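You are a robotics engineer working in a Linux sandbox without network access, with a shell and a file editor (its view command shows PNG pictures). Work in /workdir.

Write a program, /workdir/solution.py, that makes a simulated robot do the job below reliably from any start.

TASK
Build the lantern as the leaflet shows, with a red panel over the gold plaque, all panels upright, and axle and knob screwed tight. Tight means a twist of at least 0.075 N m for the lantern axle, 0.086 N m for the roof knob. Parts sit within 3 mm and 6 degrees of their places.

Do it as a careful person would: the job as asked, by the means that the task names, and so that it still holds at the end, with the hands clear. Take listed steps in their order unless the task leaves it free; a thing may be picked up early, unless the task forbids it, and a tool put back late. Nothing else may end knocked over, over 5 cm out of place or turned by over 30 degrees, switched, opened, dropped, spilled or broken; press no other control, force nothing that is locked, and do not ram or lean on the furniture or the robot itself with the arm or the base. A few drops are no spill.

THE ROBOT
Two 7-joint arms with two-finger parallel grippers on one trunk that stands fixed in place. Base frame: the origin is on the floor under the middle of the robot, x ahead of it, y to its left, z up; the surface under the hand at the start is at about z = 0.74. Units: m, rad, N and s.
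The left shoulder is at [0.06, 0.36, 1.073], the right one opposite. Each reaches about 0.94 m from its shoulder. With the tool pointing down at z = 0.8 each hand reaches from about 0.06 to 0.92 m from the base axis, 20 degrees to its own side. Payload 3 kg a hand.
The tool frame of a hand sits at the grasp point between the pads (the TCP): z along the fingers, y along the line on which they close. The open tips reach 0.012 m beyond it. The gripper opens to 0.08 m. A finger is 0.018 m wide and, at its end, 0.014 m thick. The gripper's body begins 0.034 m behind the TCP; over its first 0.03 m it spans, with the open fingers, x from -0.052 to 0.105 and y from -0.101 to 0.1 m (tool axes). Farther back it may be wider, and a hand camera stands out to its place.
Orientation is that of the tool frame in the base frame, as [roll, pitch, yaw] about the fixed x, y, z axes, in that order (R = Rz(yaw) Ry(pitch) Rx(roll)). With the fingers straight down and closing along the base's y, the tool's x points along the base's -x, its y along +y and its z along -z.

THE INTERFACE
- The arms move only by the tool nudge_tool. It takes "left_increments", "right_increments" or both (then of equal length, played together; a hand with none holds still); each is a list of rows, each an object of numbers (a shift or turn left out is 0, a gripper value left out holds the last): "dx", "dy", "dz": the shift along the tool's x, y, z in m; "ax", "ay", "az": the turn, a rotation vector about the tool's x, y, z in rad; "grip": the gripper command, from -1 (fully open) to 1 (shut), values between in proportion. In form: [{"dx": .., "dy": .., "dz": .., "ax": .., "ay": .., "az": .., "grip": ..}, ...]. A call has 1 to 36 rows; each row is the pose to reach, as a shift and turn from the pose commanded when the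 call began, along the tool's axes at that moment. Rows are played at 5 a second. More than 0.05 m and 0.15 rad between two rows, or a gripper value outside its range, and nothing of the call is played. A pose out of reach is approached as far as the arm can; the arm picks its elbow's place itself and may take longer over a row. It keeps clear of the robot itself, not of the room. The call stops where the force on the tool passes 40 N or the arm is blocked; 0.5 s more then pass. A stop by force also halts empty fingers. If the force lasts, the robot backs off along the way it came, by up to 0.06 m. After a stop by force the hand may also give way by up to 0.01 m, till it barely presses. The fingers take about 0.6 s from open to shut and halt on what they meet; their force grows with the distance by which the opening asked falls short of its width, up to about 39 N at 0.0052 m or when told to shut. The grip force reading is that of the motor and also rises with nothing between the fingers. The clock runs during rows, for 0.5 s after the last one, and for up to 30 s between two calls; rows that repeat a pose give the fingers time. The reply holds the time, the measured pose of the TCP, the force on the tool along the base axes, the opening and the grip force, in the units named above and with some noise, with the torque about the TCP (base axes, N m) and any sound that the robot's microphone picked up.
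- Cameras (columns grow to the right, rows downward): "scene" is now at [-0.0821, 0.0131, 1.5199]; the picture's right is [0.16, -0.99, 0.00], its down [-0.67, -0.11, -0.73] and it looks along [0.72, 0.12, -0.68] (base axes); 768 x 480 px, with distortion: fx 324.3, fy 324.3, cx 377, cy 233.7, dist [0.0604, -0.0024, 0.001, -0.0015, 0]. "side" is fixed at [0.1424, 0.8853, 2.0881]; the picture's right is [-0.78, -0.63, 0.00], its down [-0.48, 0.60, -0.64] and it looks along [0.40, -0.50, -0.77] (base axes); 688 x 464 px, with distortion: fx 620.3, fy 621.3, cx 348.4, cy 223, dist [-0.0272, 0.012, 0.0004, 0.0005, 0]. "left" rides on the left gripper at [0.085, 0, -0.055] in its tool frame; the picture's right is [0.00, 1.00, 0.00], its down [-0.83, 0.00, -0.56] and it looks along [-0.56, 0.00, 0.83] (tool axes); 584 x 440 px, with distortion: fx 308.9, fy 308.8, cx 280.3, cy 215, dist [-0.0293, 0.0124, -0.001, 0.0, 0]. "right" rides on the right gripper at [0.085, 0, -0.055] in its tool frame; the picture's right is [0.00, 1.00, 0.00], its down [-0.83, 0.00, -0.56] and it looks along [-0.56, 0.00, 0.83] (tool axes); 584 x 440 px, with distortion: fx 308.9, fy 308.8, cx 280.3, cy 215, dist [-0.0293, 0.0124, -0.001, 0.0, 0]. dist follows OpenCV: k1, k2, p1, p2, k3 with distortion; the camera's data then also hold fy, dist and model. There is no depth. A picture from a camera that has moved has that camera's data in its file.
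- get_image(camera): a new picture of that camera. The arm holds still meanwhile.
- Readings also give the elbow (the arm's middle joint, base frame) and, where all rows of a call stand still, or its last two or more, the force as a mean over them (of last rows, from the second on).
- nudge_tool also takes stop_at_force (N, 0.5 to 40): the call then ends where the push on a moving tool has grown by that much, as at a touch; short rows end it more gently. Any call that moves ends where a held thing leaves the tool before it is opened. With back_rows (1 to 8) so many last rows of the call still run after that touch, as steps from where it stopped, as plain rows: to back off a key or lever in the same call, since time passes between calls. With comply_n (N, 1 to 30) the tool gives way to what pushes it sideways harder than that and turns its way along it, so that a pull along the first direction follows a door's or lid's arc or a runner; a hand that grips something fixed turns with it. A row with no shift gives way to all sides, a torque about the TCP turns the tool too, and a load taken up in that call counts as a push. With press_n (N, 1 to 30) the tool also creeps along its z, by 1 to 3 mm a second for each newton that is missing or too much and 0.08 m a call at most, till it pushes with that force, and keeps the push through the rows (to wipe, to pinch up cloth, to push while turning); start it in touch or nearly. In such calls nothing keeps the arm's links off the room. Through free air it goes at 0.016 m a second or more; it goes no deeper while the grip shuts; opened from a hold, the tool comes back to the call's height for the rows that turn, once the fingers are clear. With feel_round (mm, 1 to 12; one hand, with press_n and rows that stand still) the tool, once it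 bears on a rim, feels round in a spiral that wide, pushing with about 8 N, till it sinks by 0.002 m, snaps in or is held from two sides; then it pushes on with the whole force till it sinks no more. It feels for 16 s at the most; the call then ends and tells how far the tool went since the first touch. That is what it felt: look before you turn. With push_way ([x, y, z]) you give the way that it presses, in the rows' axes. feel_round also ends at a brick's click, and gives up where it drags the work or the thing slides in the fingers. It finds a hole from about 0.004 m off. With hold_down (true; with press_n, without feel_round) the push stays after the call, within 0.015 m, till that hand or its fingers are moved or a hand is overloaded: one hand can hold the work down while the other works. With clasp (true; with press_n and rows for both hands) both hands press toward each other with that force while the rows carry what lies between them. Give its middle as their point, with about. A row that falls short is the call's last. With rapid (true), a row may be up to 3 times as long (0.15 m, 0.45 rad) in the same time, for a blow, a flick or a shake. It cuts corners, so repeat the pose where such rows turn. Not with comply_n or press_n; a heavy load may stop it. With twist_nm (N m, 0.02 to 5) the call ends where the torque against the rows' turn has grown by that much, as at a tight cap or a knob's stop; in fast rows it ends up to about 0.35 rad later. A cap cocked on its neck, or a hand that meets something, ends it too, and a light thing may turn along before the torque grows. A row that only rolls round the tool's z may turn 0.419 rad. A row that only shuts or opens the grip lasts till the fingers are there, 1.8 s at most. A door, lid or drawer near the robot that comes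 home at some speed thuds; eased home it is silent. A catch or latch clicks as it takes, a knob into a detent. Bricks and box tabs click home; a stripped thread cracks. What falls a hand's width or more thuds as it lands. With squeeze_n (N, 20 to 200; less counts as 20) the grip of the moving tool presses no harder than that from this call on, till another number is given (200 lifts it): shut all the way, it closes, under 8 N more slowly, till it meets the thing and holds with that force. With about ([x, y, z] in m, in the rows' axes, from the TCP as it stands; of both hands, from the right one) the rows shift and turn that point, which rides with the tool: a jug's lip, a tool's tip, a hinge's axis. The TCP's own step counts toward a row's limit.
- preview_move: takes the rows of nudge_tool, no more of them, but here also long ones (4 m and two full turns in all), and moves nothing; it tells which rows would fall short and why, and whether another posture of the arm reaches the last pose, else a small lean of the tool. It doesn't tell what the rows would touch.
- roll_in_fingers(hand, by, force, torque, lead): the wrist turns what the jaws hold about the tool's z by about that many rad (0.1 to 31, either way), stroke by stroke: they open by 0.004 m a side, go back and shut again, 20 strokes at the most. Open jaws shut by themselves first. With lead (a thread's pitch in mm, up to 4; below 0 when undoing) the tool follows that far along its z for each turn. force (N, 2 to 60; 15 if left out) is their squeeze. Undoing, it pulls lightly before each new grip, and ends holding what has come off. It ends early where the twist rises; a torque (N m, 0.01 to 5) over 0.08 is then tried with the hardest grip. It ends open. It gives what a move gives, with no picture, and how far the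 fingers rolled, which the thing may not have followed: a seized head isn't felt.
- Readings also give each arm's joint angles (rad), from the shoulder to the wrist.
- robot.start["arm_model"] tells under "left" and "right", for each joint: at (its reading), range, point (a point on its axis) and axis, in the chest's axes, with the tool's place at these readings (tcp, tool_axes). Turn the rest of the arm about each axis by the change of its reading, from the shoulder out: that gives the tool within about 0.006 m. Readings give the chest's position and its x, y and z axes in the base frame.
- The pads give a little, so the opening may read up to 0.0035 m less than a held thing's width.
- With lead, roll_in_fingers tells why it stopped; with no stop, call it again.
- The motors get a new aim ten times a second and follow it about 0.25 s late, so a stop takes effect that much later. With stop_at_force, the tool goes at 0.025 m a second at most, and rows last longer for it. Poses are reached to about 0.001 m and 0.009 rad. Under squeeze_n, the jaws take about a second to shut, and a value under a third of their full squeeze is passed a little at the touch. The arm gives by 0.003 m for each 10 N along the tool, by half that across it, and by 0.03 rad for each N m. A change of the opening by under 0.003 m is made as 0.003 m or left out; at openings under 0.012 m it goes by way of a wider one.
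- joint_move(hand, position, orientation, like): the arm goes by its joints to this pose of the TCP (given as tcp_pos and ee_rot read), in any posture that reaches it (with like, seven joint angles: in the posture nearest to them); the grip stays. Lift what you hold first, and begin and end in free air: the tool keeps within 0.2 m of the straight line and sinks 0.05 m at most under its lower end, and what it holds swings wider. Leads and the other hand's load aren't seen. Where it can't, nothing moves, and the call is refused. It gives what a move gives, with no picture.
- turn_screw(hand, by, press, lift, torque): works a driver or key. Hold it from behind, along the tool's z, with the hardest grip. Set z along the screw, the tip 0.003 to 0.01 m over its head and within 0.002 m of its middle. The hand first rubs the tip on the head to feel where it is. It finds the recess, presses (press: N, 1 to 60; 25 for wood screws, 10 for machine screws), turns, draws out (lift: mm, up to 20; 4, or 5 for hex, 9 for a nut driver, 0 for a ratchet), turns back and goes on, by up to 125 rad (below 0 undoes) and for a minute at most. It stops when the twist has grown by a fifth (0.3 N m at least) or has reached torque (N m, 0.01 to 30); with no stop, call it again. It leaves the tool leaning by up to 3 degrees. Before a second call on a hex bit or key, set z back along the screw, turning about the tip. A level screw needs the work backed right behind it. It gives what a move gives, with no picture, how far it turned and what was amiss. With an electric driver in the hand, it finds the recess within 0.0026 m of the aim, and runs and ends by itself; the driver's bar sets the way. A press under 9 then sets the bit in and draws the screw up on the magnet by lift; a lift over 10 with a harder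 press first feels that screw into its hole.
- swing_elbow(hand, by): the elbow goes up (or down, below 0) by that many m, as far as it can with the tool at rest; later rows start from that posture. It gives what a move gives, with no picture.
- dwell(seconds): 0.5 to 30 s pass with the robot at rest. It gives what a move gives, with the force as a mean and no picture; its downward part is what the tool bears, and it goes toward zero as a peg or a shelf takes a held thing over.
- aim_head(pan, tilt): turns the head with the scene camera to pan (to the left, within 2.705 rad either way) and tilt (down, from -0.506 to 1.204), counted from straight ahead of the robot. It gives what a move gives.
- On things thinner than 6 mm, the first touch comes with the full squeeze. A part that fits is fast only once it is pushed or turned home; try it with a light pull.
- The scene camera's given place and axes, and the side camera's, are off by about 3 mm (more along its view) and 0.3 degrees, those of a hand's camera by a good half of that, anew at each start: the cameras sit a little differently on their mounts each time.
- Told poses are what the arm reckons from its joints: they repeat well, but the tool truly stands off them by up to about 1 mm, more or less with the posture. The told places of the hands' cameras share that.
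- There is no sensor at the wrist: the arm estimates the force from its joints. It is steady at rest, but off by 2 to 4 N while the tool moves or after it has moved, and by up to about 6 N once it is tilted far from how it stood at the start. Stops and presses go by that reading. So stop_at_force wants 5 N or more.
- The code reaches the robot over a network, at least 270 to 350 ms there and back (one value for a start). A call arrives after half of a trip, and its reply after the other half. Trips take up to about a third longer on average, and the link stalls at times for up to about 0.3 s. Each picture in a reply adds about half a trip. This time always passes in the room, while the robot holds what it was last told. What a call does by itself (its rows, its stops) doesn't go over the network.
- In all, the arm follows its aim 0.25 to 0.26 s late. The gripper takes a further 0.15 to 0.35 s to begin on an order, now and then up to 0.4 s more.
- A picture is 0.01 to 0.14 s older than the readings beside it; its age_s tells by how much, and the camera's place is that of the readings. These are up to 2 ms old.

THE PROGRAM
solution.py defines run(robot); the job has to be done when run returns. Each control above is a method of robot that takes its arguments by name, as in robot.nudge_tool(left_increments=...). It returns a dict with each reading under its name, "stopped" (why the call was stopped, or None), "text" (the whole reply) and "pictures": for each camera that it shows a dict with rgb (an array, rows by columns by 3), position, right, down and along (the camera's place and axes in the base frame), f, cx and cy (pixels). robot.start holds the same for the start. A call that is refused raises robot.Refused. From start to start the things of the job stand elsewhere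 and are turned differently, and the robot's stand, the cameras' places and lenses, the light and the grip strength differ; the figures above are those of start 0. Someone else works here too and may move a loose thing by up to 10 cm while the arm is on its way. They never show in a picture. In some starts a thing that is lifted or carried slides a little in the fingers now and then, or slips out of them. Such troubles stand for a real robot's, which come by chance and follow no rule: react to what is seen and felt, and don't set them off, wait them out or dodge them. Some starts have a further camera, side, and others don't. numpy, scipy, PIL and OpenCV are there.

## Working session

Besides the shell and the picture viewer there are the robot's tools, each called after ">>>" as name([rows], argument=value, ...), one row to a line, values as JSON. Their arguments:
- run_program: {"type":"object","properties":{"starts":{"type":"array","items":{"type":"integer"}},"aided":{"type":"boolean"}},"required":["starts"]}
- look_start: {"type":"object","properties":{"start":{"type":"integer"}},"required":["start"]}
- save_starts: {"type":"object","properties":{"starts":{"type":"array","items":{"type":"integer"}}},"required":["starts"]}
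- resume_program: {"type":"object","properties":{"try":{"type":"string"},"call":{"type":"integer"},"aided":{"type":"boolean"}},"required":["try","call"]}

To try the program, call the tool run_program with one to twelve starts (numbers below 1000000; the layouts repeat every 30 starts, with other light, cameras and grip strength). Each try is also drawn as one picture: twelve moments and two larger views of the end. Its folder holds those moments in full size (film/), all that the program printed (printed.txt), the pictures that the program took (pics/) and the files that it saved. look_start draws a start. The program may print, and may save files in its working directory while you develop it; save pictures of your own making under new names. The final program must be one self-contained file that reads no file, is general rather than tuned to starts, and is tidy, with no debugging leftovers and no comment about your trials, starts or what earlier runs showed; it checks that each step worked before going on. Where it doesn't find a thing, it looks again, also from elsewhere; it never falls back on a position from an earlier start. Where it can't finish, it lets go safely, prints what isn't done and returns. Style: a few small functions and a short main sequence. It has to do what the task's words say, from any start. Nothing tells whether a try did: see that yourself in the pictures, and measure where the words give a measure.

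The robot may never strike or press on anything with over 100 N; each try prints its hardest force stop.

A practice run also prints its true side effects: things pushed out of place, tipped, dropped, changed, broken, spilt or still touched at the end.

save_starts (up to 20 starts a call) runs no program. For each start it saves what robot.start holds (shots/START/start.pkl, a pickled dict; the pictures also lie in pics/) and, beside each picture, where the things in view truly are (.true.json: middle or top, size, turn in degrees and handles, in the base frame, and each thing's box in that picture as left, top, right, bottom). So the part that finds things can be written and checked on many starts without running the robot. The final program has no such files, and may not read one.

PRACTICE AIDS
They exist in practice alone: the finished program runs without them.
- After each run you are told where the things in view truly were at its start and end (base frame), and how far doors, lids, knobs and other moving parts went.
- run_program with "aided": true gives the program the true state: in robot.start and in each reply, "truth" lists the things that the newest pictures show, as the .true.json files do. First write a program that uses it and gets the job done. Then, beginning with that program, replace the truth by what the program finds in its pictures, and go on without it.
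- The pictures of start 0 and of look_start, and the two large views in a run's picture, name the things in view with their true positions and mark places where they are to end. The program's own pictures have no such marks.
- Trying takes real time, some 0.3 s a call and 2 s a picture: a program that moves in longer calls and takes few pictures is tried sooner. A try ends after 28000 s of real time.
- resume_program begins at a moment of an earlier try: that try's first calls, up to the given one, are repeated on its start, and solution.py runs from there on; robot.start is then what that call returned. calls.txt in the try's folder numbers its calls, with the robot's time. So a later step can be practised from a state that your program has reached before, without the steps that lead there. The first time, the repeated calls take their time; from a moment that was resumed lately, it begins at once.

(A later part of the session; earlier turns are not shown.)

```bash
cd /workdir && cat src/g_scene.py src/h_look.py
```

```text
# ---------------------------------------------------------------- the things on the table

def cylinder(radius, low, high, sides=12):
    return np.vstack([ring(radius, low, sides), ring(radius, high, sides)])


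def across(width, heights, yaws=CIRCLE, out=0.0):
    """Grips across a part, with the camera toward its foot; the deeper and the nearer to the first height, the better."""
    return [Grip(at((out + back) * heading(yaw + PI), z), axes, width, 400 * back + 20 * (heights[0] - z))
            for yaw in yaws for axes in [down(yaw, -PI / 2)] for z in heights for back in (0, 0.003, 0.006, 0.0095)]


class Thing:
    """shape gives its edges and bodies its bulk; a part is gripped across width, at grip over its foot."""

    def __init__(self, name, colour, shape, bodies, width=0, grip=0, yaws=ROUND, leans=(0,), **more):
        self.name, self.colour, self.shape, self.bodies, self.width = name, colour, shape, bodies, width
        self.grips = [Grip((0, 0, grip + 0.003 * bool(lean)), down(yaw, lean), width) for lean in leans for yaw in yaws]
        self.points = np.vstack([np.linspace(body[:, None], body[::2], 7).reshape(-1, 3) for body in bodies])
        self.height = self.points[:, 2].max()
        self.middle = self.height / 2 * Z
        self.pose = self.slot = self.seat = None  # in the room, in its rack, and on the base once it is there
        self.play = 0.003, 0.003, 0.05  # how far it may lean and turn where it stands
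        self.squeeze, self.threaded, self.fallen = 200, False, False
        self.lying_grips = []
        self.rolls = [0]  # the turns about its axis that show other edges in the same outline
        self.top_mark = None  # a colour and points that show it only with the right end up
        vars(self).update(more)


def all_things():
    knob_grips = [Grip((-0.004, 0, 0.013), down(yaw, level + lean), 0.025)
                  for yaw, level in ((PI, PI / 2), (0, -PI / 2)) for lean in (0, -0.4, 0.4, 0.7)]
    things = [
        Thing("base", "wood", base_shape, [cylinder(0.112, 0, 0.022, 6)]),
        Thing("block", "tan", block_shape, [box(0.056, 0.134, 0, 0.02)]),
        Thing("comb", "tan", comb_shape, [box(0.1, 0.069, 0, 0.024)]),
        Thing("leaflet", "white", None, [box(0.03, 0.21, 0, z) + z / 2 * X for z in (0.06, 0.14, 0.22, 0.32)]),
        Thing("roof", "red", roof_shape, [cylinder(0.112, 0, 0.02, 6), cylinder(0.08, 0, 0.035, 6), cylinder(0.015, 0, 0.055)],
              0.029, 0.049, leans=(0, 0.35, 0.55, 0.72)),
        Thing("drum", "teal", drum_shape, [cylinder(0.029, 0, 0.073)], 0.055, 0.06, leans=(0, 0.4), squeeze=20,
              lying_grips=across(0.055, [0.02]), top_mark=("gold", ring(0.017, 0.073))),
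        Thing("lamp", "white", lamp_shape, [cylinder(0.027, 0, 0.022)], 0.054, 0.0145, leans=(0, 0.4), squeeze=20),
        Thing("knob", "gold", knob_shape, [KNOB_BODY], 0.025, 0.016, threaded=True, lying_grips=knob_grips),
        Thing("axle", "steel", axle_shape, [cylinder(0.007, 0, 0.041), cylinder(0.004, 0, 0.1875)], 0.0075, 0.168,
              slot=("block", AXLE_SLOT), threaded=True, lying_grips=across(0.0135, [0.028]))]
    post_grips = across(0.0235, (0.07, 0.05, 0.03, 0.015))
    things += [Thing(f"post {k + 1}", "wood", post_shape, [cylinder(0.012, 0, 0.139)], 0.0235, 0.127, SIXTHS + PI / 6,
                     slot=("block", slot), lying_grips=post_grips, rolls=SIXTHS / 3) for k, slot in enumerate(POST_SLOTS)]
    panel_grips = across(0.075, (0.06, 0.04, 0.02), (PI / 2, -PI / 2)) + across(0.005, (0.06, 0.04, 0.02), (0, PI), 0.026)
    for name, colour, slots, contrast in (("red", "red", RED_SLOTS, -REDDER), ("yellow", "gold", YELLOW_SLOTS, -GOLDEN)):
        things += [Thing(f"{name} panel {k + 1}", colour, partial(panel_shape, contrast=contrast), [box(0.0375, 0.0025, 0, 0.123)],
                         0.005, 0.113, (0, PI), slot=("comb", slot), play=(0.035, 0.003, 0.05), lying_grips=panel_grips,
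                         top_mark=(colour, lattice(np.linspace(-0.024, 0.024, 9), [0], [0.111]))) for k, slot in enumerate(slots)]
    return {thing.name: thing for thing in things}


def cells(points):
    """Rows and columns of the grid under these points."""
    index = np.clip(((points[:, :2] - GRID[0, 0, :2]) / CELL).round().astype(int), 0, np.array(GRID.shape[:2]) - 1)
    return index[:, 0], index[:, 1]


def relief(things):
    """How high these things stand over each cell of the grid."""
    heights = np.zeros(GRID.shape[:2], np.float32)
    for points in sorted((thing.pose @ body for thing in things for body in thing.bodies), key=lambda p: p[:, 2].max()):
        cv2.fillConvexPoly(heights, cv2.convexHull(np.c_[cells(points)[::-1]].astype(np.int32)), points[:, 2].max())
    return heights


def distance_to(mask):
    return CELL * cv2.distanceTransform((~mask).astype(np.uint8), cv2.DIST_L2, 5)


class Room:
    """Tells how awkward poses of a hand are among some things."""

    def __init__(self, things):
        heights = relief(things)
        self.grown = [(n * CELL, cv2.dilate(heights, cv2.getStructuringElement(cv2.MORPH_ELLIPSE, (2 * n + 1,) * 2))) for n in (1, 2, 3, 5, 8)]

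    def cost(self, hand, tool, opening):
        stretch, twist = hand.stretch(tool), abs(hand.twist(tool) + hand.side * PI / 4)
        if not 0.3 < stretch < 0.7165 or twist + 0.7 * norm(tool.R[:2, 2]) > 2.7:
            return np.inf
        points = hand.body(tool, opening)
        under = cells(points)
        close = np.array([(points[:, 2] < heights[under] + margin).sum() for margin, heights in self.grown])
        if (points[:, 2] < np.maximum(self.grown[0][1][under], TABLE - 0.001)).any():
            return np.inf
        return (np.sqrt(close) @ (0, 1, 0.5, 0.2, 0.06) + 60 * max(stretch - 0.68, 0) + 3 * max(twist - 2.2, 0)
                + 0.25 * abs(hand.twist(tool)) + 1.5 * norm(tool.R[:2, 2]) + 4 * max(-hand.side * tool.p[1], 0))

    def raised(self, hand, way):
        """The way, raised so that the hand and what it holds pass over everything."""
        load = hand.hold @ hand.held.points
        points = [np.vstack([hand.body(tool, hand.opening), tool @ load]) for tool in way]
        need = np.array([tool.p[2] + (np.maximum(self.grown[3][1][cells(p)], TABLE) + 0.03 - p[:, 2]).max() for tool, p in zip(way, points)])
        steps = np.arange(len(way))
        heights = (np.maximum(need, [tool.p[2] for tool in way]) - 0.016 * (abs(steps[:, None] - steps) - 1).clip(0)).max(1)
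        return [Pose(at(tool.p, z), tool.R) for tool, z in zip(way, heights)]


class Scene:
    """The robot's hands and what it knows of the table."""

    def __init__(self, robot):
        self.robot, self.things = robot, all_things()
        self.hands = [Hand(robot, name) for name in ("left", "right")]
        self.base = self.things["base"]
        self.table_edge = self.bare = None  # for each cell: how far inside the table's edge it is, whether it shows bare
        self.plaque_known = False
        self.busy = None  # the part that was last reached for

    def others(self, *things):
        return [thing for thing in self.things.values() if thing.pose and thing not in things and not self.holder(thing)]

    def holder(self, part):
        return next((hand for hand in self.hands if hand.held is part), None)

    def parts(self, kind):
        return [thing for thing in self.things.values() if kind in thing.name]

    def riders(self, rack):
        return [part for part in self.things.values() if part.slot and part.slot[0] == rack.name]

    def nearest_hand(self, part):
        return min(self.hands, key=lambda hand: norm(hand.pose.p - part.pose.p))

    def put(self, thing, pose):
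        """Notes where a thing stands, and with it the parts that it bears."""
        thing.pose = pose
        for part in self.riders(thing):
            part.pose = pose @ Pose(part.slot[1])
        for part in self.things.values() if thing is self.base else ():
            part.pose = pose @ part.seat if part.seat else part.pose

    def travel(self, hand, goal, opening=None):
        """Sends the other hand aside and takes this one to goal, above all that stands on the table."""
        for other in self.hands:
            if other is not hand and not other.held and norm(other.pose.p - other.aside.p) > 0.05:
                other.travel(other.aside, 1.02)
                other.ease()
        self.cross(hand, goal, opening)

    def cross(self, hand, goal, opening=None):
        if hand.held:
            return self.carry(hand, goal)
        near = distance_to_way(hand.pose.p, goal.p) < 0.17
        hand.travel(goal, max(relief(self.others(self.things["leaflet"]))[near].max(), TABLE + 0.1) + 0.045, opening)

    def carry(self, hand, goal):
        """Carries the held part to goal at an easy pace, over the table and no higher than things need."""
        def risk(way):
            places = np.array([pose.p for pose in way])
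            return places[:, 2].mean() + 0.1 * norm(np.diff(places, axis=0)).sum() + 3 * (0.08 - self.table_edge[cells(places)]).clip(0).mean()
        room, count = Room(self.others()), 4 + int(norm(goal.p - hand.pose.p) / 0.016)
        way = min((room.raised(hand, hand.way_to(goal, count, detour)) for detour in (0, -0.15, 0.15, -0.3, 0.3)), key=risk)
        hand.follow(2 * way[:1] + way + way[-1:], goal, pace=0.022)  # repeated poses keep the corners square

    def plan(self, part, places, grips):
        """The best hand, grip and place for taking a part to one of these places, if there are any."""
        room, best = Room(self.others(part)), (np.inf,)
        for hand in self.hands:
            picks = [(room.cost(hand, part.pose @ grip, grip.opening) + grip.cost, grip) for grip in grips]
            for cost, grip in sorted(picks, key=lambda pick: pick[0]):
                for place in places or [part.pose] if cost < best[0] else ():
                    swing = abs(hand.twist(place @ grip) - hand.twist(part.pose @ grip))
                    total = cost + room.cost(hand, place @ grip, grip.opening) + 0.15 * swing
                    best = min(best, (total, hand, grip, place), key=lambda option: option[0])
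        if best[0] == np.inf:
            raise OutOfReach(f"no hand gets at the {part.name}")
        return best[1:]


def distance_to_way(first, last):
    """For each cell, how far it is from the straight way between two points."""
    way, offset = (last - first)[:2], GRID[..., :2] - first[:2]
    return norm(offset - np.clip(offset @ way / (way @ way + 1e-9), 0, 1)[..., None] * way)


# ---------------------------------------------------------------- looking

LYING = turn(PI / 2 * Y)
LOOKOUTS = ((0.66, 0.28), (0.66, -0.2)), ((0.6, 0.5), (0.64, -0.05)), ((0.64, 0.05), (0.6, -0.5))


def fit_standing(views, thing, pose, reach):
    """Fits a thing that rests on something, within about reach of this pose."""
    return best_fit(views, thing.shape, pose, (reach, reach, 0.0008, *thing.play), standing(pose.p, pose.yaw))


def fit_knob(views, knob, middle):
    """The knob, standing or lying any way round this point."""
    poses = [standing(at(middle, TABLE))] + [Pose(at(middle - 0.014 * heading(a), TABLE + 0.0122), turn(a * Z) @ LYING) for a in ROUND]
    tries = [fit(views, knob.shape, pose, (0.004, 0.004, 0, 0, 0, 0.15), Pose(at(middle, TABLE))) for pose in poses]
    return max(tries, key=lambda result: result[1])


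def find(scene, chart, thing, allowed):
    """Searches the chart for a thing and notes its place."""
    probes, yaws, least = LOOKS[thing.name]
    riders, weight = [part for part in scene.riders(thing) if part.colour in COLOURS], 1 - sum(probe[2] for probe in probes)
    for part in riders:
        points = lattice(0.8 * part.points[:, 0].max() * np.array([-1, 0, 1]), [0], (0.062, 0.118))
        probes = probes + [(part.colour, part.slot[1] + points, weight / len(riders))]
    if thing.pose and len(yaws) > 1 and thing.shape:
        yaws = thing.pose.yaw + np.arange(-6, 6) * PI / 36
    pose, score = chart.search(probes, yaws, allowed)
    close = [view for view in chart.views if view.camera.p[2] < 1.35]
    if thing.name == "knob":
        pose, share = fit_knob(close, thing, pose.p)
    elif thing.shape:
        pose, share = fit_standing(close, thing, pose, 0.005)
        if thing.pose and (again := fit_standing(close, thing, thing.pose, 0.003))[1] > max(share - 0.1, 0.3):
            pose, share = again
        pose = standing(at(pose.p, TABLE), pose.yaw)
    found = score > least or thing.shape and share > 0.3 and score > 0.6 * least
    if found:
        scene.put(thing, pose)
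    return found


def find_plaque(scene, chart):
    """Turns the base's frame so that the plaque lies between its sockets 0 and 1."""
    spots = lattice((0.098, 0.0995), np.linspace(-0.018, 0.018, 7), [0.0195])
    gold = [chart.share("gold", (scene.base.pose @ standing((0, 0, 0), a + PI / 6) @ spots)[None]).mean() for a in SIXTHS]
    if max(gold) > 0.25 + sorted(gold)[-2]:
        scene.put(scene.base, scene.base.pose @ standing((0, 0, 0), SIXTHS[np.argmax(gold)]))
        scene.plaque_known = True


def find_table(scene, chart):
    shows, say = chart.look_up("table", GRID + TABLE * Z)
    scene.bare = (shows * (say > 0)).max(0) > 0.5
    inner = distance_to(chart.share("table", GRID + TABLE * Z) < 0.5) > 0.014
    _, patches, sizes, _ = cv2.connectedComponentsWithStats(inner.astype(np.uint8))
    largest = (patches == 1 + sizes[1:, cv2.CC_STAT_AREA].argmax()).astype(np.uint8)
    top = cv2.fillConvexPoly(largest, cv2.convexHull(cv2.findNonZero(largest)), 1)
    scene.table_edge = distance_to(top == 0) + 0.01 * top


def survey(scene, all_round=False):
    """Finds all that stands on the table; for what it misses it looks again from elsewhere. Gives the hands' views."""
    views = []
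    for spots in LOOKOUTS:
        for hand, spot in sorted(zip(scene.hands, spots), key=lambda move: abs(move[0].pose.p[1]) - abs(move[1][1])):
            scene.cross(hand, hand.within_reach(Pose((*spot, 1.12), down(0, 0.35))), None if hand.held else 0.08)
        views += [hand.look().without(*hand.hiding()) for hand in scene.hands]
        if all_round and spots != LOOKOUTS[-1]:
            continue
        chart = Map(views + [View(scene.robot.get_image(camera="scene")["pictures"]["scene"])])
        find_table(scene, chart)
        missing, found = [], []
        for thing in map(scene.things.get, LOOKS):
            if thing.seat or thing.fallen or scene.holder(thing):
                continue
            needed = thing.width or thing is scene.base or scene.riders(thing)
            if not find(scene, chart, thing, (scene.table_edge > 0) & (relief(found) == 0)) and needed:
                missing.append(thing.name)
            elif thing.pose:
                found.append(thing)
        if "base" not in missing and not any(part.seat for part in scene.parts("post")):
            find_plaque(scene, chart)
        if not missing and scene.plaque_known:
            return views
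    raise Trouble("can't find the " + " or the ".join(missing or ["plaque"]))


def clear_view(scene, hand, thing):
    """A new view, less the hand and the tall things that stand before this one."""
    view = hand.look()

    def distance(other):
        return norm((other.pose.p - view.camera.p)[:2])
    before = [other for other in scene.others(thing) if other.width and other.height > 0.05 and distance(other) < distance(thing) - 0.01]
    before += [other for other in scene.hands if other.held is thing]
    return view.without(*hand.hiding(), *[other.pose @ body for other in before for body in other.bodies])


def see(scene, hand, part, reach):
    pose, share = fit_standing([clear_view(scene, hand, part)], part, part.pose, reach)
    if share < 0.3:
        raise Trouble(f"the {part.name} isn't seen where it was")
    part.pose = pose


def see_held(hand, view):
    """Finds how the held part sits in the fingers now."""
    part, pose = hand.held, hand.pose @ hand.hold
    near = best_fit([view], part.shape, pose, (0.001, 0.0004, 0.0015, 0.004, 0.01, 0.02), hand.pose)
    far = best_fit([view], part.shape, pose, (0.002, 0.0004, 0.007, 0.004, 0.012, 0.02), hand.pose)
    pose, share = far if far[1] > near[1] + 0.08 else near
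    if share < 0.25:
        raise Trouble(f"the {part.name} isn't seen in the fingers")
    hand.hold = hand.pose.inverse() @ pose


def see_lantern(scene, hand, view, marks, point):
    """Finds the base by these marks; its pose is noted so that this point of it comes out right."""
    base = scene.base
    pose, share = best_fit([view.without(*hand.hiding())], marks, base.pose, (0.003, 0.003, 0.0005, 0.002, 0.002, 0.025))
    if share < 0.25:
        raise Trouble("the lantern isn't seen where it was")
    scene.put(base, standing(at(pose @ point - turn(pose.yaw * Z) @ point, TABLE), pose.yaw))


def look_over(scene, thing, stands, count=1):
    """Views of a thing from above and from different sides; stands are the camera's distances and leans, the best first."""
    room, views = Room(scene.others()), []
    options = [(room.cost(hand, tool, 0.08) + 2 * rank, hand, yaw, tool)
               for rank, (distance, lean) in enumerate(stands) for hand in scene.hands for yaw in ROUND
               for tool in [Pose(thing.pose @ thing.middle, down(yaw, lean)) @ Pose(-(hand.mount @ (distance * Z)))]]
    options = sorted((option for option in options if option[0] < np.inf), key=lambda option: option[0])
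    if not options:
        raise OutOfReach(f"no hand gets over the {thing.name}")
    while options and len(views) < count:
        _, hand, yaw, tool = min(options, key=lambda option: option[0] + 2 * bool(views and option[1] is not hand))
        scene.travel(hand, tool, 0.08)
        views.append(hand.look().without(*hand.hiding()))
        options = [option for option in options if abs(wrap(option[2] - yaw)) > 1.4]
    return views


def clues_to(scene, view, part):
    """For each pixel: 1 where the part's colour shows unexplained, -1 where the part isn't, 0 where it may be hidden."""
    def beside(things):
        return cv2.erode(view.without(*[thing.pose @ body for thing in things for body in thing.bodies]).free, np.ones((7, 7)))
    others = scene.others(part)
    alike = [thing for thing in others if thing.width or thing.height > 0.05 or part.colour in (thing.colour, "steel")]
    on_table = 1 - view.without(GRID[scene.table_edge > 0] + TABLE * Z).free
    return np.where(blotches(view, part.colour), beside(alike) * on_table, -beside([thing for thing in others if thing.height > 0.05]))


def fit_any_way(views, part, poses, flips=(0, PI)):
    """Fits a part near one of these poses, with either end up and any way round; gives its pose and the share."""
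    chart, spread = Map(views), (0.003, 0.003, 0.003, 0.04, 0.04, 0.04)

    def merit(result):
        mark = chart.share(part.top_mark[0], (result[0] @ part.top_mark[1])[None]).mean() if part.top_mark else 0
        return result[1] + 0.5 * mark + 0.05 * result[0].R[2, 2]
    ways = [pose @ Pose(part.middle, turn(flip * Y) @ turn(roll * Z)) @ Pose(-part.middle)
            for pose in poses for flip in flips for roll in part.rolls]
    spread = spread[:5] + (0.15 if len(part.rolls) > 1 else 0.04,)
    return max((best_fit(views, part.shape, way, spread, way @ Pose(part.middle)) for way in ways), key=merit)


def locate(scene, part, far_views):
    """Finds a part however it has fallen: roughly in the far views or where it was last, then closely from above."""
    guesses, part.fallen = [part.pose], True
    if far_views:
        clues = [clues_to(scene, view, part) for view in far_views]
        votes = sum(sample(clue.clip(0), view.project(GRID + (TABLE + 0.02) * Z)) for view, clue in zip(far_views, clues))
        votes = cv2.blur(votes, (3, 3)) * (scene.table_edge > 0)
        guesses.insert(0, hunt(far_views, clues, part, GRID[votes >= 0.4 * votes.max()]))
    for part.pose in guesses:
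        views = look_over(scene, part, ((0.22, 0.2), (0.3, 0.2), (0.25, -0.25), (0.35, -0.25)), 3)
        outline_at = hunt(views, [clues_to(scene, view, part) for view in views], part, (part.pose @ part.middle)[None])
        pose, share = fit_any_way(views, part, [outline_at, part.pose])
        if share > 0.35:
            part.pose, part.slot, part.play = pose, None, (0.02, 0.02, 0.05)
            return
    raise Trouble(f"the {part.name} can't be found")


def height_over_seat(scene, views, part, doubt=0.0):
    """How far above its seat a part is seen, or None; away from the seat it has to match better by doubt."""
    seat, reach = scene.base.pose @ part.seat, 0.001 * len(views)
    shape = panel_top_shape if "panel" in part.name else part.shape
    tries = [best_fit(views, shape, seat.shifted(z * Z), (reach, reach, 0.003, 0.004, 0.004, 0.02)) for z in (0, 0.008, 0.016, 0.025, 0.034)]
    pose, share = max(tries, key=lambda result: result[1] - doubt * (result[0].p[2] > seat.p[2] + 0.004))
    part.pose = pose if share > 0.25 else seat
    return pose.p[2] - seat.p[2] if share > 0.25 else None


def views_round(scene, hand, part):
    """Two views of a part on the lantern from above, a quarter turn apart."""
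    top = at(part.pose.p, max(part.pose.p[2] + part.height + 0.025, TABLE + AXLE_TOP + 0.025))
    yaws = bearing(top - hand.shoulder) - hand.side * PI / 4 + np.array([-PI / 4, PI / 4])
    views = []
    for yaw in yaws if hand.twist(hand.pose) < -hand.side * PI / 4 else yaws[::-1]:
        scene.travel(hand, hand.within_reach(Pose(top, down(yaw))), 0.05)
        views.append(clear_view(scene, hand, part))
    return views
```

```bash
cd /workdir && cat src/i_handle.py src/j_steps.py src/k_main.py
```

```text
# ---------------------------------------------------------------- handling

def take(scene, part, hand, grip):
    """Grips a part; it is seen from above and again between the fingers."""
    scene.busy = part
    rise = (part.pose @ np.vstack(part.bodies))[:, 2].max() + 0.045 - (part.pose @ grip).p[2]
    scene.travel(hand, (part.pose @ grip).shifted(rise * Z), grip.opening)
    see(scene, hand, part, 0.004)
    hand.move((part.pose @ grip).shifted((rise - 0.015) * Z), part.pose @ grip, stop_at_force=10)
    if norm(hand.pose.p - part.pose @ grip.p) > 0.004:
        raise Trouble(f"the fingers met something on their way to the {part.name}")
    see(scene, hand, part, 0.002)
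    hand.settle(part.pose @ grip, 0.0013)
    offset = hand.pose.inverse() @ (part.pose @ grip.p)
    hand.shut(part.squeeze if grip.width < 0.07 else 20)
    if abs(hand.opening - grip.width) > 0.004:
        raise Trouble(f"the fingers missed the {part.name}")
    hand.held, hand.grip, hand.hold = part, grip, grip.inverse().shifted(offset * (1, 0, 1))


def let_go(hand):
    part = hand.held
    part.pose, part.slot, part.fallen = hand.pose @ hand.hold, None, False
    hand.open(hand.grip.opening - 0.002)
    hand.move(hand.within_reach(hand.pose.shifted(0.07 * Z)))


def set_down(scene, hand, place):
    scene.travel(hand, hand.carrying(place.shifted(0.02 * Z)))
    see_held(hand, hand.look())
    hand.move(hand.carrying(place.shifted(0.012 * Z)), hand.carrying(place.shifted(-0.001 * Z)), stop_at_force=6)
    let_go(hand)


def free_spots(scene, part, allowed):
    """For each hand, a few bare spots of the table with room around them."""
    gap, spots = distance_to(relief(scene.others(part)) > 0), []
    allowed = allowed & (gap > 0.045) & (scene.table_edge > 0.055) & (distance_to(~scene.bare) > 0.03)
    for hand in scene.hands:
        reach = norm(GRID[..., :2] - hand.shoulder[:2])
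        cost = norm(GRID[..., :2] - part.pose.p[:2]) + 5 * (0.11 - gap).clip(0) + 3 * (reach - 0.66).clip(0)
        cost += 4 * (0.13 - scene.table_edge).clip(0)
        cost[~allowed | (reach > 0.77)] = np.inf
        for _ in range(6):
            if cost.min() < np.inf:
                spots.append(GRID.reshape(-1, 3)[cost.argmin()] + TABLE * Z)
                cost[norm(GRID[..., :2] - spots[-1][:2]) < 0.08] = np.inf
    return spots


def lay_down(scene, hand):
    """Puts what a hand holds, if anything, on a free spot of the table."""
    for spot in free_spots(scene, hand.held, True) if hand.held else ():
        tool = Pose(spot + 0.01 * Z, down(bearing(spot - hand.shoulder)))
        if hand.stretch(tool) < 0.71:
            scene.travel(hand, tool.shifted((0.025 + hand.held.height) * Z))
            hand.move(tool, stop_at_force=6)
            return let_go(hand)


def is_lying(part):
    return part.pose.R[2, 2] < 0.7


def shift(scene, part, places):
    hand, grip, place = scene.plan(part, places, part.lying_grips if is_lying(part) else part.grips)
    take(scene, part, hand, grip)
    set_down(scene, hand, place)


def same_way_up(part, spots):
    return [Pose(at(spot, part.pose.p[2]), turn(a * Z) @ part.pose.R) for spot in spots for a in ROUND[::2]]


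def drag(scene, thing, points, way):
    """Draws a thing this way over the table, with the shut fingertips on one of these points of its top."""
    room = Room(scene.others(thing))

    def cost(hand, tool):
        poses = [tool.shifted(part * way) for part in (0, 0.5, 1)]
        return sum(room.cost(hand, pose, 0) for pose in poses) + 3 * abs(hand.twist(poses[0]) - hand.twist(poses[2]))
    options = [(hand, Pose(point + (0.012 * np.cos(lean) + 0.009 * np.sin(lean)) * Z, down(yaw, lean)))
               for point in points for hand in scene.hands for yaw in ROUND for lean in (0, 0.3, 0.55)]
    hand, touch = min(options, key=lambda option: cost(*option))
    if cost(hand, touch) == np.inf:
        raise OutOfReach(f"no hand gets at the {thing.name}")
    scene.travel(hand, touch.shifted(0.015 * Z), 0)
    if not hand.move(touch.shifted(-0.008 * Z), stop_at_force=6):
        raise Trouble(f"the fingers missed the {thing.name}")
    pressed = Pose(at(touch.p, hand.pose.p[2] - (0.002 if thing.width else 0.004)), touch.R)
    hand.move(pressed, pressed.shifted(way), touch.shifted(way + 0.004 * Z), touch.shifted(way + 0.03 * Z), pace=0.014)
    scene.put(thing, thing.pose.shifted(way))


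def draw_free(scene, part):
    """Draws a lying part away from what keeps the fingers off it."""
    gap = distance_to(relief(scene.others(part)) > 0) - distance_to(relief(scene.others(part)) == 0)
    reach = np.min([norm(GRID[..., :2] - hand.shoulder[:2]) for hand in scene.hands], 0)
    ease = np.minimum(gap, scene.table_edge).clip(None, 0.04) - 0.5 * (reach - 0.72).clip(0)
    way = max(0.05 * heading(ROUND), key=lambda way: sum(ease[cells(part.pose @ part.points + k * way)].mean() for k in (0.3, 0.6, 1)))
    drag(scene, part, [part.pose @ (k * part.middle) + part.width / 2 * Z for k in (1, 0.6, 1.4)], way)
    locate(scene, part, [])


def hand_over(scene, giver):
    """Holds a part that is gripped across upright before the robot, where the other hand takes it by its top."""
    part, taker = giver.held, next(hand for hand in scene.hands if hand is not giver)
    offer = Pose((0.6, 0.08 * giver.side, 0.98), down(-giver.side * PI / 2, -PI / 2))
    scene.travel(giver, Room(scene.others()).raised(giver, [offer])[0])
    part.pose, room = giver.pose @ giver.hold, Room([giver])

    def best_grip():
        return min(part.grips, key=lambda grip: room.cost(taker, part.pose @ grip, grip.opening))
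    scene.travel(taker, (part.pose @ best_grip()).shifted(0.06 * Z), best_grip().opening)
    part.pose, _ = fit_any_way([clear_view(scene, taker, part)], part, [part.pose], flips=[0])
    take(scene, part, taker, best_grip())
    giver.open(giver.grip.opening)
    giver.move(giver.pose @ Pose(-0.08 * Z))
    scene.carry(taker, taker.pose.shifted(-0.08 * giver.side * Y))


def take_for(scene, part, places):
    """Gets a part by its top into a hand that can take it to one of these places; gives the hand and that place."""
    for drags_left in (3, 2, 1, 0):
        try:
            if not scene.holder(part):
                hand, grip, _ = scene.plan(part, [], part.lying_grips) if is_lying(part) else scene.plan(part, places, part.grips)
                take(scene, part, hand, grip)
        except OutOfReach:
            if not (drags_left and is_lying(part)):
                raise
            draw_free(scene, part)
    if scene.holder(part).grip not in part.grips:
        hand_over(scene, scene.holder(part))
    hand, room = scene.holder(part), Room(scene.others())

    def cost(place):
        tool = hand.carrying(place)
        return room.cost(hand, tool, hand.grip.opening) + 0.15 * abs(hand.twist(tool) - hand.twist(hand.pose))
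    return hand, min(places, key=cost)


def line_up(scene, hand, seat, entry, hover, marks):
    """Brings the held part over its seat on the base, to just above entry, where it meets the lantern."""
    def at_height(z):
        return hand.carrying(scene.base.pose @ Pose(at(seat.p, z), seat.R))
    scene.travel(hand, at_height(entry + hover))
    for _ in range(3):
        view = hand.look()
        see_held(hand, view)
        if marks:
            see_lantern(scene, hand, view, marks, at(seat.p, entry))
        if norm((at_height(entry + hover).p - hand.pose.p)[:2]) < 0.004:
            break
        hand.move(at_height(entry + hover))
    hand.settle(at_height(entry + 0.004), 0.0007, hand.hold.p)


def lower(hand, depth, slack=0.0025):
    """Lowers the held part till its foot is this high over the table; where it catches, it feels for the way in."""
    def left_to_go():
        return (hand.pose @ hand.hold).p[2] - TABLE - depth
    for _ in range(6):
        before = left_to_go()
        hand.move(hand.pose.shifted(-(before + 0.001) * Z), stop_at_force=8)
        if slack < left_to_go() > before - 0.002:
            hand.nudge([{}], press_n=10, feel_round=4, push_way=(-Z @ hand.pose.R).tolist())
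        if left_to_go() < slack:
            return
    raise Trouble(f"the {hand.held.name} doesn't go in")


def check_seated(scene, hand, part):
    height = None if "panel" in part.name else height_over_seat(scene, [clear_view(scene, hand, part)], part, 0.1)
    if height is None or abs(height) > 0.005:
        height = height_over_seat(scene, views_round(scene, hand, part), part, 0.1)
    if height is None or abs(height) > 0.005:
        raise Trouble(f"the {part.name} isn't seen in its place")


def mount(scene, part, seats, marks, entry, hover, depth):
    """Brings a part to one of its seats: lined up by the marks at hover over entry, and let go at depth."""
    if part.seat:
        return
    hand, place = take_for(scene, part, [scene.base.pose @ Pose(at(seat.p, depth), seat.R) for seat in seats])
    seat = min(seats, key=lambda seat: abs(wrap((scene.base.pose @ seat).yaw - place.yaw)))
    line_up(scene, hand, seat, entry, hover, marks)
    lower(hand, depth)
    let_go(hand)
    part.seat, part.pose = seat, scene.base.pose @ seat
    if not part.threaded:
        check_seated(scene, hand, part)


def roll(scene, hand, part, by):
    """Turns a part on its thread with the hardest grip; tells how far the fingers went and if the twist ended it."""
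    yaw = bearing(part.pose.p - hand.shoulder) - hand.side * PI / 4
    hand.travel(Pose(part.pose @ part.grips[0].p, down(yaw)), 0, part.width + 0.016)
    try:
        reply = hand.read(scene.robot.roll_in_fingers(hand=hand.name, by=by, force=60, torque=0.2, lead=1000 * LEAD))
    except scene.robot.Refused:
        hand.read(scene.robot.dwell(seconds=1))
        return 0, False
    return reply["fingers rolled"], "twist" in (reply["stopped"] or "")


def screw(scene, part):
    """Rolls a part down its thread till, on its seat, it takes the full twist or the hardest grip turns it no deeper."""
    hand, heights, rolled, firm = scene.nearest_hand(part), [], 0, False
    for _ in range(10):
        heights.append(height_over_seat(scene, views_round(scene, hand, part), part))
        if heights[-1] is None:
            raise Trouble(f"the {part.name} isn't seen on its thread")
        if len(heights) > 2 and max(heights[-2:]) < 0.0025 and (firm or heights[-2] - heights[-1] < LEAD * (rolled / (2 * PI) - 1)):
            return
        rolled, firm = roll(scene, hand, part, 16 if heights[-1] > 0.001 else 11)
    raise Trouble(f"the {part.name} doesn't get tight")


# ---------------------------------------------------------------- the steps

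def on_axis(z, yaws=ROUND):
    return [standing((0, 0, z), yaw) for yaw in yaws]


def working_spot(scene):
    """Where the base should stand for both hands to reach all round it, with a clear way there."""
    here = scene.base.pose.p
    reach = np.max([norm(GRID[..., :2] - hand.shoulder[:2]) for hand in scene.hands], 0)
    if reach[cells(here[None])] < 0.695:
        return here
    gap = distance_to(relief([thing for thing in scene.others(scene.base) if thing.name in ("block", "comb", "roof")]) > 0)
    spots = GRID.reshape(-1, 3)
    narrowest = np.min([gap[cells(here + part * (spots - here))] for part in np.linspace(0.15, 1, 12)], 0).reshape(gap.shape)
    cost = (norm(GRID[..., :2] - here[:2]) + 8 * (reach - 0.675).clip(0) + 6 * (0.135 - gap).clip(0)
            + 40 * (0.115 - narrowest).clip(0) + 40 * (0.1 - scene.table_edge).clip(0))
    return at(spots[cost.argmin()], TABLE)


def see_knob(scene):
    knob = scene.busy = scene.things["knob"]
    knob.pose, share = fit_knob(look_over(scene, knob, [(0.16, 0.4), (0.25, 0.2)]), knob, knob.pose @ (0, 0, 0.014))
    if share < 0.4:
        raise Trouble("the knob isn't seen where it was")


def stand_up(scene, knob, spots):
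    """Turns the lying knob nearly upright, in a grip that leans one way at first and the other way after."""
    grips = [Grip((-0.004, 0, 0.013), down(yaw, lean), knob.width) for yaw, lean in ((PI, 1.03), (0, -0.73))]
    places = [standing(spot + 0.0025 * Z, yaw) @ Pose((0, 0, 0), turn(0.19 * Y)) for spot in spots for yaw in ROUND[::2]]
    try:
        hand, grip, place = scene.plan(knob, places, grips)
    except OutOfReach:
        room = Room(scene.others(knob))
        ways = [(hand, grip) for hand in scene.hands for grip in grips if any(room.cost(hand, place @ grip, 0.043) < 6 for place in places)]
        handy = [pose for pose in same_way_up(knob, spots) if any(room.cost(hand, pose @ grip, 0.043) < 4 for hand, grip in ways)]
        return shift(scene, knob, handy)
    take(scene, knob, hand, grip)
    set_down(scene, hand, place)


def ready_knob(scene, off_way):
    """Has the knob stand upright, this far off the lantern's way."""
    knob = scene.things["knob"]
    for hand in scene.hands:
        lay_down(scene, hand)
    for _ in range(5):
        see_knob(scene)
        spots = free_spots(scene, knob, off_way > 0.24)
        if is_lying(knob):
            stand_up(scene, knob, spots)
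        elif off_way[cells(knob.pose.p[None])] < 0.22:
            shift(scene, knob, same_way_up(knob, spots))
        else:
            return
    raise Trouble("the knob doesn't stand up")


def bring_base_near(scene):
    for hand in scene.hands:
        lay_down(scene, hand)
    for slides in range(3):
        here, goal = scene.base.pose.p, working_spot(scene)
        off_way = distance_to_way(here, goal)

        def in_the_way(part):
            return off_way[cells(part.pose.p[None])] < min(0.155, norm((part.pose.p - here)[:2]) - 0.005)
        for part in filter(in_the_way, map(scene.things.get, ("drum", "lamp"))):
            shift(scene, part, same_way_up(part, free_spots(scene, part, off_way > 0.19)))
        if slides == 0 or in_the_way(scene.things["knob"]):
            try:
                ready_knob(scene, off_way)
            except OutOfReach:
                if in_the_way(scene.things["knob"]):
                    raise
        if norm((goal - here)[:2]) < 0.015:
            return
        scene.busy = None
        drag(scene, scene.base, [at(here + 0.05 * unit(goal - here), TABLE + 0.022)], at(goal - here, 0))
        survey(scene)


def fit_axle(scene, axle):
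    mount(scene, axle, on_axis(0.022), base_shape, entry=0.038, hover=0.012, depth=0.024)
    screw(scene, axle)
    scene.plaque_known = False  # the base may have turned with the axle


def thread_on(scene, part, z, hover):
    """Threads a part on the axle as far as the gripper can go, and lets it slide home."""
    marks = group((base_shape, Pose((0, 0, 0))), (partial(tip_shape, low=0.06), Pose(0.022 * Z)))
    mount(scene, part, on_axis(z), marks, AXLE_TOP, hover, depth=AXLE_TOP - 0.026 - part.grips[0].p[2])


def set_post(scene, post, socket):
    seats = [standing(at(SOCKET * heading(SIXTHS[socket]), 0.01), SIXTHS[socket] + a) for a in SIXTHS[::2]]
    mount(scene, post, seats, base_shape, entry=0.022, hover=0.012, depth=0.01)


def set_panel(scene, panel, side):
    angle = SIXTHS[side] + PI / 6
    middle = at(SOCKET * 0.866 * heading(angle), 0.023)
    posts = [(post_shape, post.seat) for post in scene.parts("post") if norm((post.seat.p - middle)[:2]) < 0.05]
    mount(scene, panel, [standing(middle, angle + a) for a in (PI / 2, -PI / 2)], group((base_shape, Pose((0, 0, 0))), *posts),
          entry=0.149, hover=0.02, depth=AXLE_TOP - 0.027 - 0.113)


def put_roof(scene, roof):
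    """The roof hides the lantern, so the hand that will bring it looks there first."""
    seats = on_axis(0.1395, SIXTHS)
    if not roof.seat and not scene.holder(roof):
        hand, grip, place = scene.plan(roof, [scene.base.pose @ seat for seat in seats], roof.grips)
        scene.travel(hand, (place @ grip).shifted(0.06 * Z), 0.05)
        marks = group((partial(tip_shape, low=0.12), Pose(0.022 * Z)), *[(post_shape, post.seat) for post in scene.parts("post")])
        see_lantern(scene, hand, hand.look(), marks, AXLE_TOP * Z)
        take(scene, roof, hand, grip)
    mount(scene, roof, seats, None, AXLE_TOP, hover=0.015, depth=0.1395)


def screw_knob(scene, knob):
    if not knob.seat and not any(hand.held and hand.grip in knob.grips for hand in scene.hands):
        ready_knob(scene, 0.05 + distance_to_way(scene.base.pose.p, scene.base.pose.p))
    marks = group((roof_shape, scene.things["roof"].seat), (partial(tip_shape, low=0.174), Pose(0.022 * Z)))
    mount(scene, knob, on_axis(0.194), marks, AXLE_TOP, hover=0.025, depth=0.202)
    screw(scene, knob)


# ---------------------------------------------------------------- the job

def free_hands(scene):
    """Notes what has slipped out of the fingers, and takes the empty hands off whatever they were about."""
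    for hand in scene.hands:
        if hand.held:
            hand.read(scene.robot.dwell(seconds=2))
        if not hand.held or hand.opening < hand.grip.width / 2:
            hand.open(hand.opening + 0.015)
            hand.move(hand.within_reach(hand.pose.shifted(0.05 * Z)))
            scene.cross(hand, hand.aside)
            hand.ease()


def recover(scene):
    """Looks at the table anew and finds the part that was being handled, which may be on its seat after all."""
    free_hands(scene)
    part = scene.busy
    if not part or scene.holder(part):
        return survey(scene)
    seat, part.seat, part.fallen = part.seat, None, True
    locate(scene, part, survey(scene, all_round=True))
    if seat and norm(part.pose @ part.middle - scene.base.pose @ seat @ part.middle) < (0.015 if part.threaded else 0.004):
        part.seat, part.pose = seat, scene.base.pose @ seat


def attempt(scene, kind, step):
    """Does a step, with the nearest free part of this kind if it takes one; after trouble it looks and tries again."""
    parts = [part for part in scene.parts(kind) if not part.seat] if kind else []
    parts = sorted(parts, key=lambda part: part.pose.p[0])[:1]
    scene.busy = parts[0] if parts else None
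    for tries in range(TRIES):
        try:
            if tries:
                recover(scene)
            return step(scene, *parts)
        except Trouble as trouble:
            print("trouble:", trouble)
    raise Trouble(f"no success in {TRIES} tries")


def finish(scene):
    for hand in scene.hands:
        lay_down(scene, hand)
        scene.cross(hand, hand.aside)


TRIES = 6
STEPS = [("finding the parts", None, survey), ("bringing the base within reach", None, bring_base_near),
         ("axle", "axle", fit_axle), ("finding the plaque", None, survey),
         ("lamp", "lamp", partial(thread_on, z=0.024, hover=0.04)), ("drum", "drum", partial(thread_on, z=0.064, hover=0.03)),
         *[(f"post in socket {k + 1}", "post", partial(set_post, socket=k)) for k in range(6)],
         *[(f"red panel on side {k + 1}", "red", partial(set_panel, side=k)) for k in (0, 2, 4)],
         *[(f"yellow panel on side {k + 1}", "yellow", partial(set_panel, side=k)) for k in (1, 3, 5)],
         ("roof", "roof", put_roof), ("knob", "knob", screw_knob)]


def run(robot):
    scene = Scene(robot)
    for done, (name, kind, step) in enumerate(STEPS):
        try:
            attempt(scene, kind, step)
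        except (Trouble, robot.Refused) as trouble:
            print(f"Stopped: {trouble}. Not done:", ", ".join(name for name, _, _ in STEPS[done:]))
            break
        print("done:", name)
    try:
        finish(scene)
    except (Trouble, robot.Refused) as trouble:
        print("The hands aren't clear:", trouble)
```

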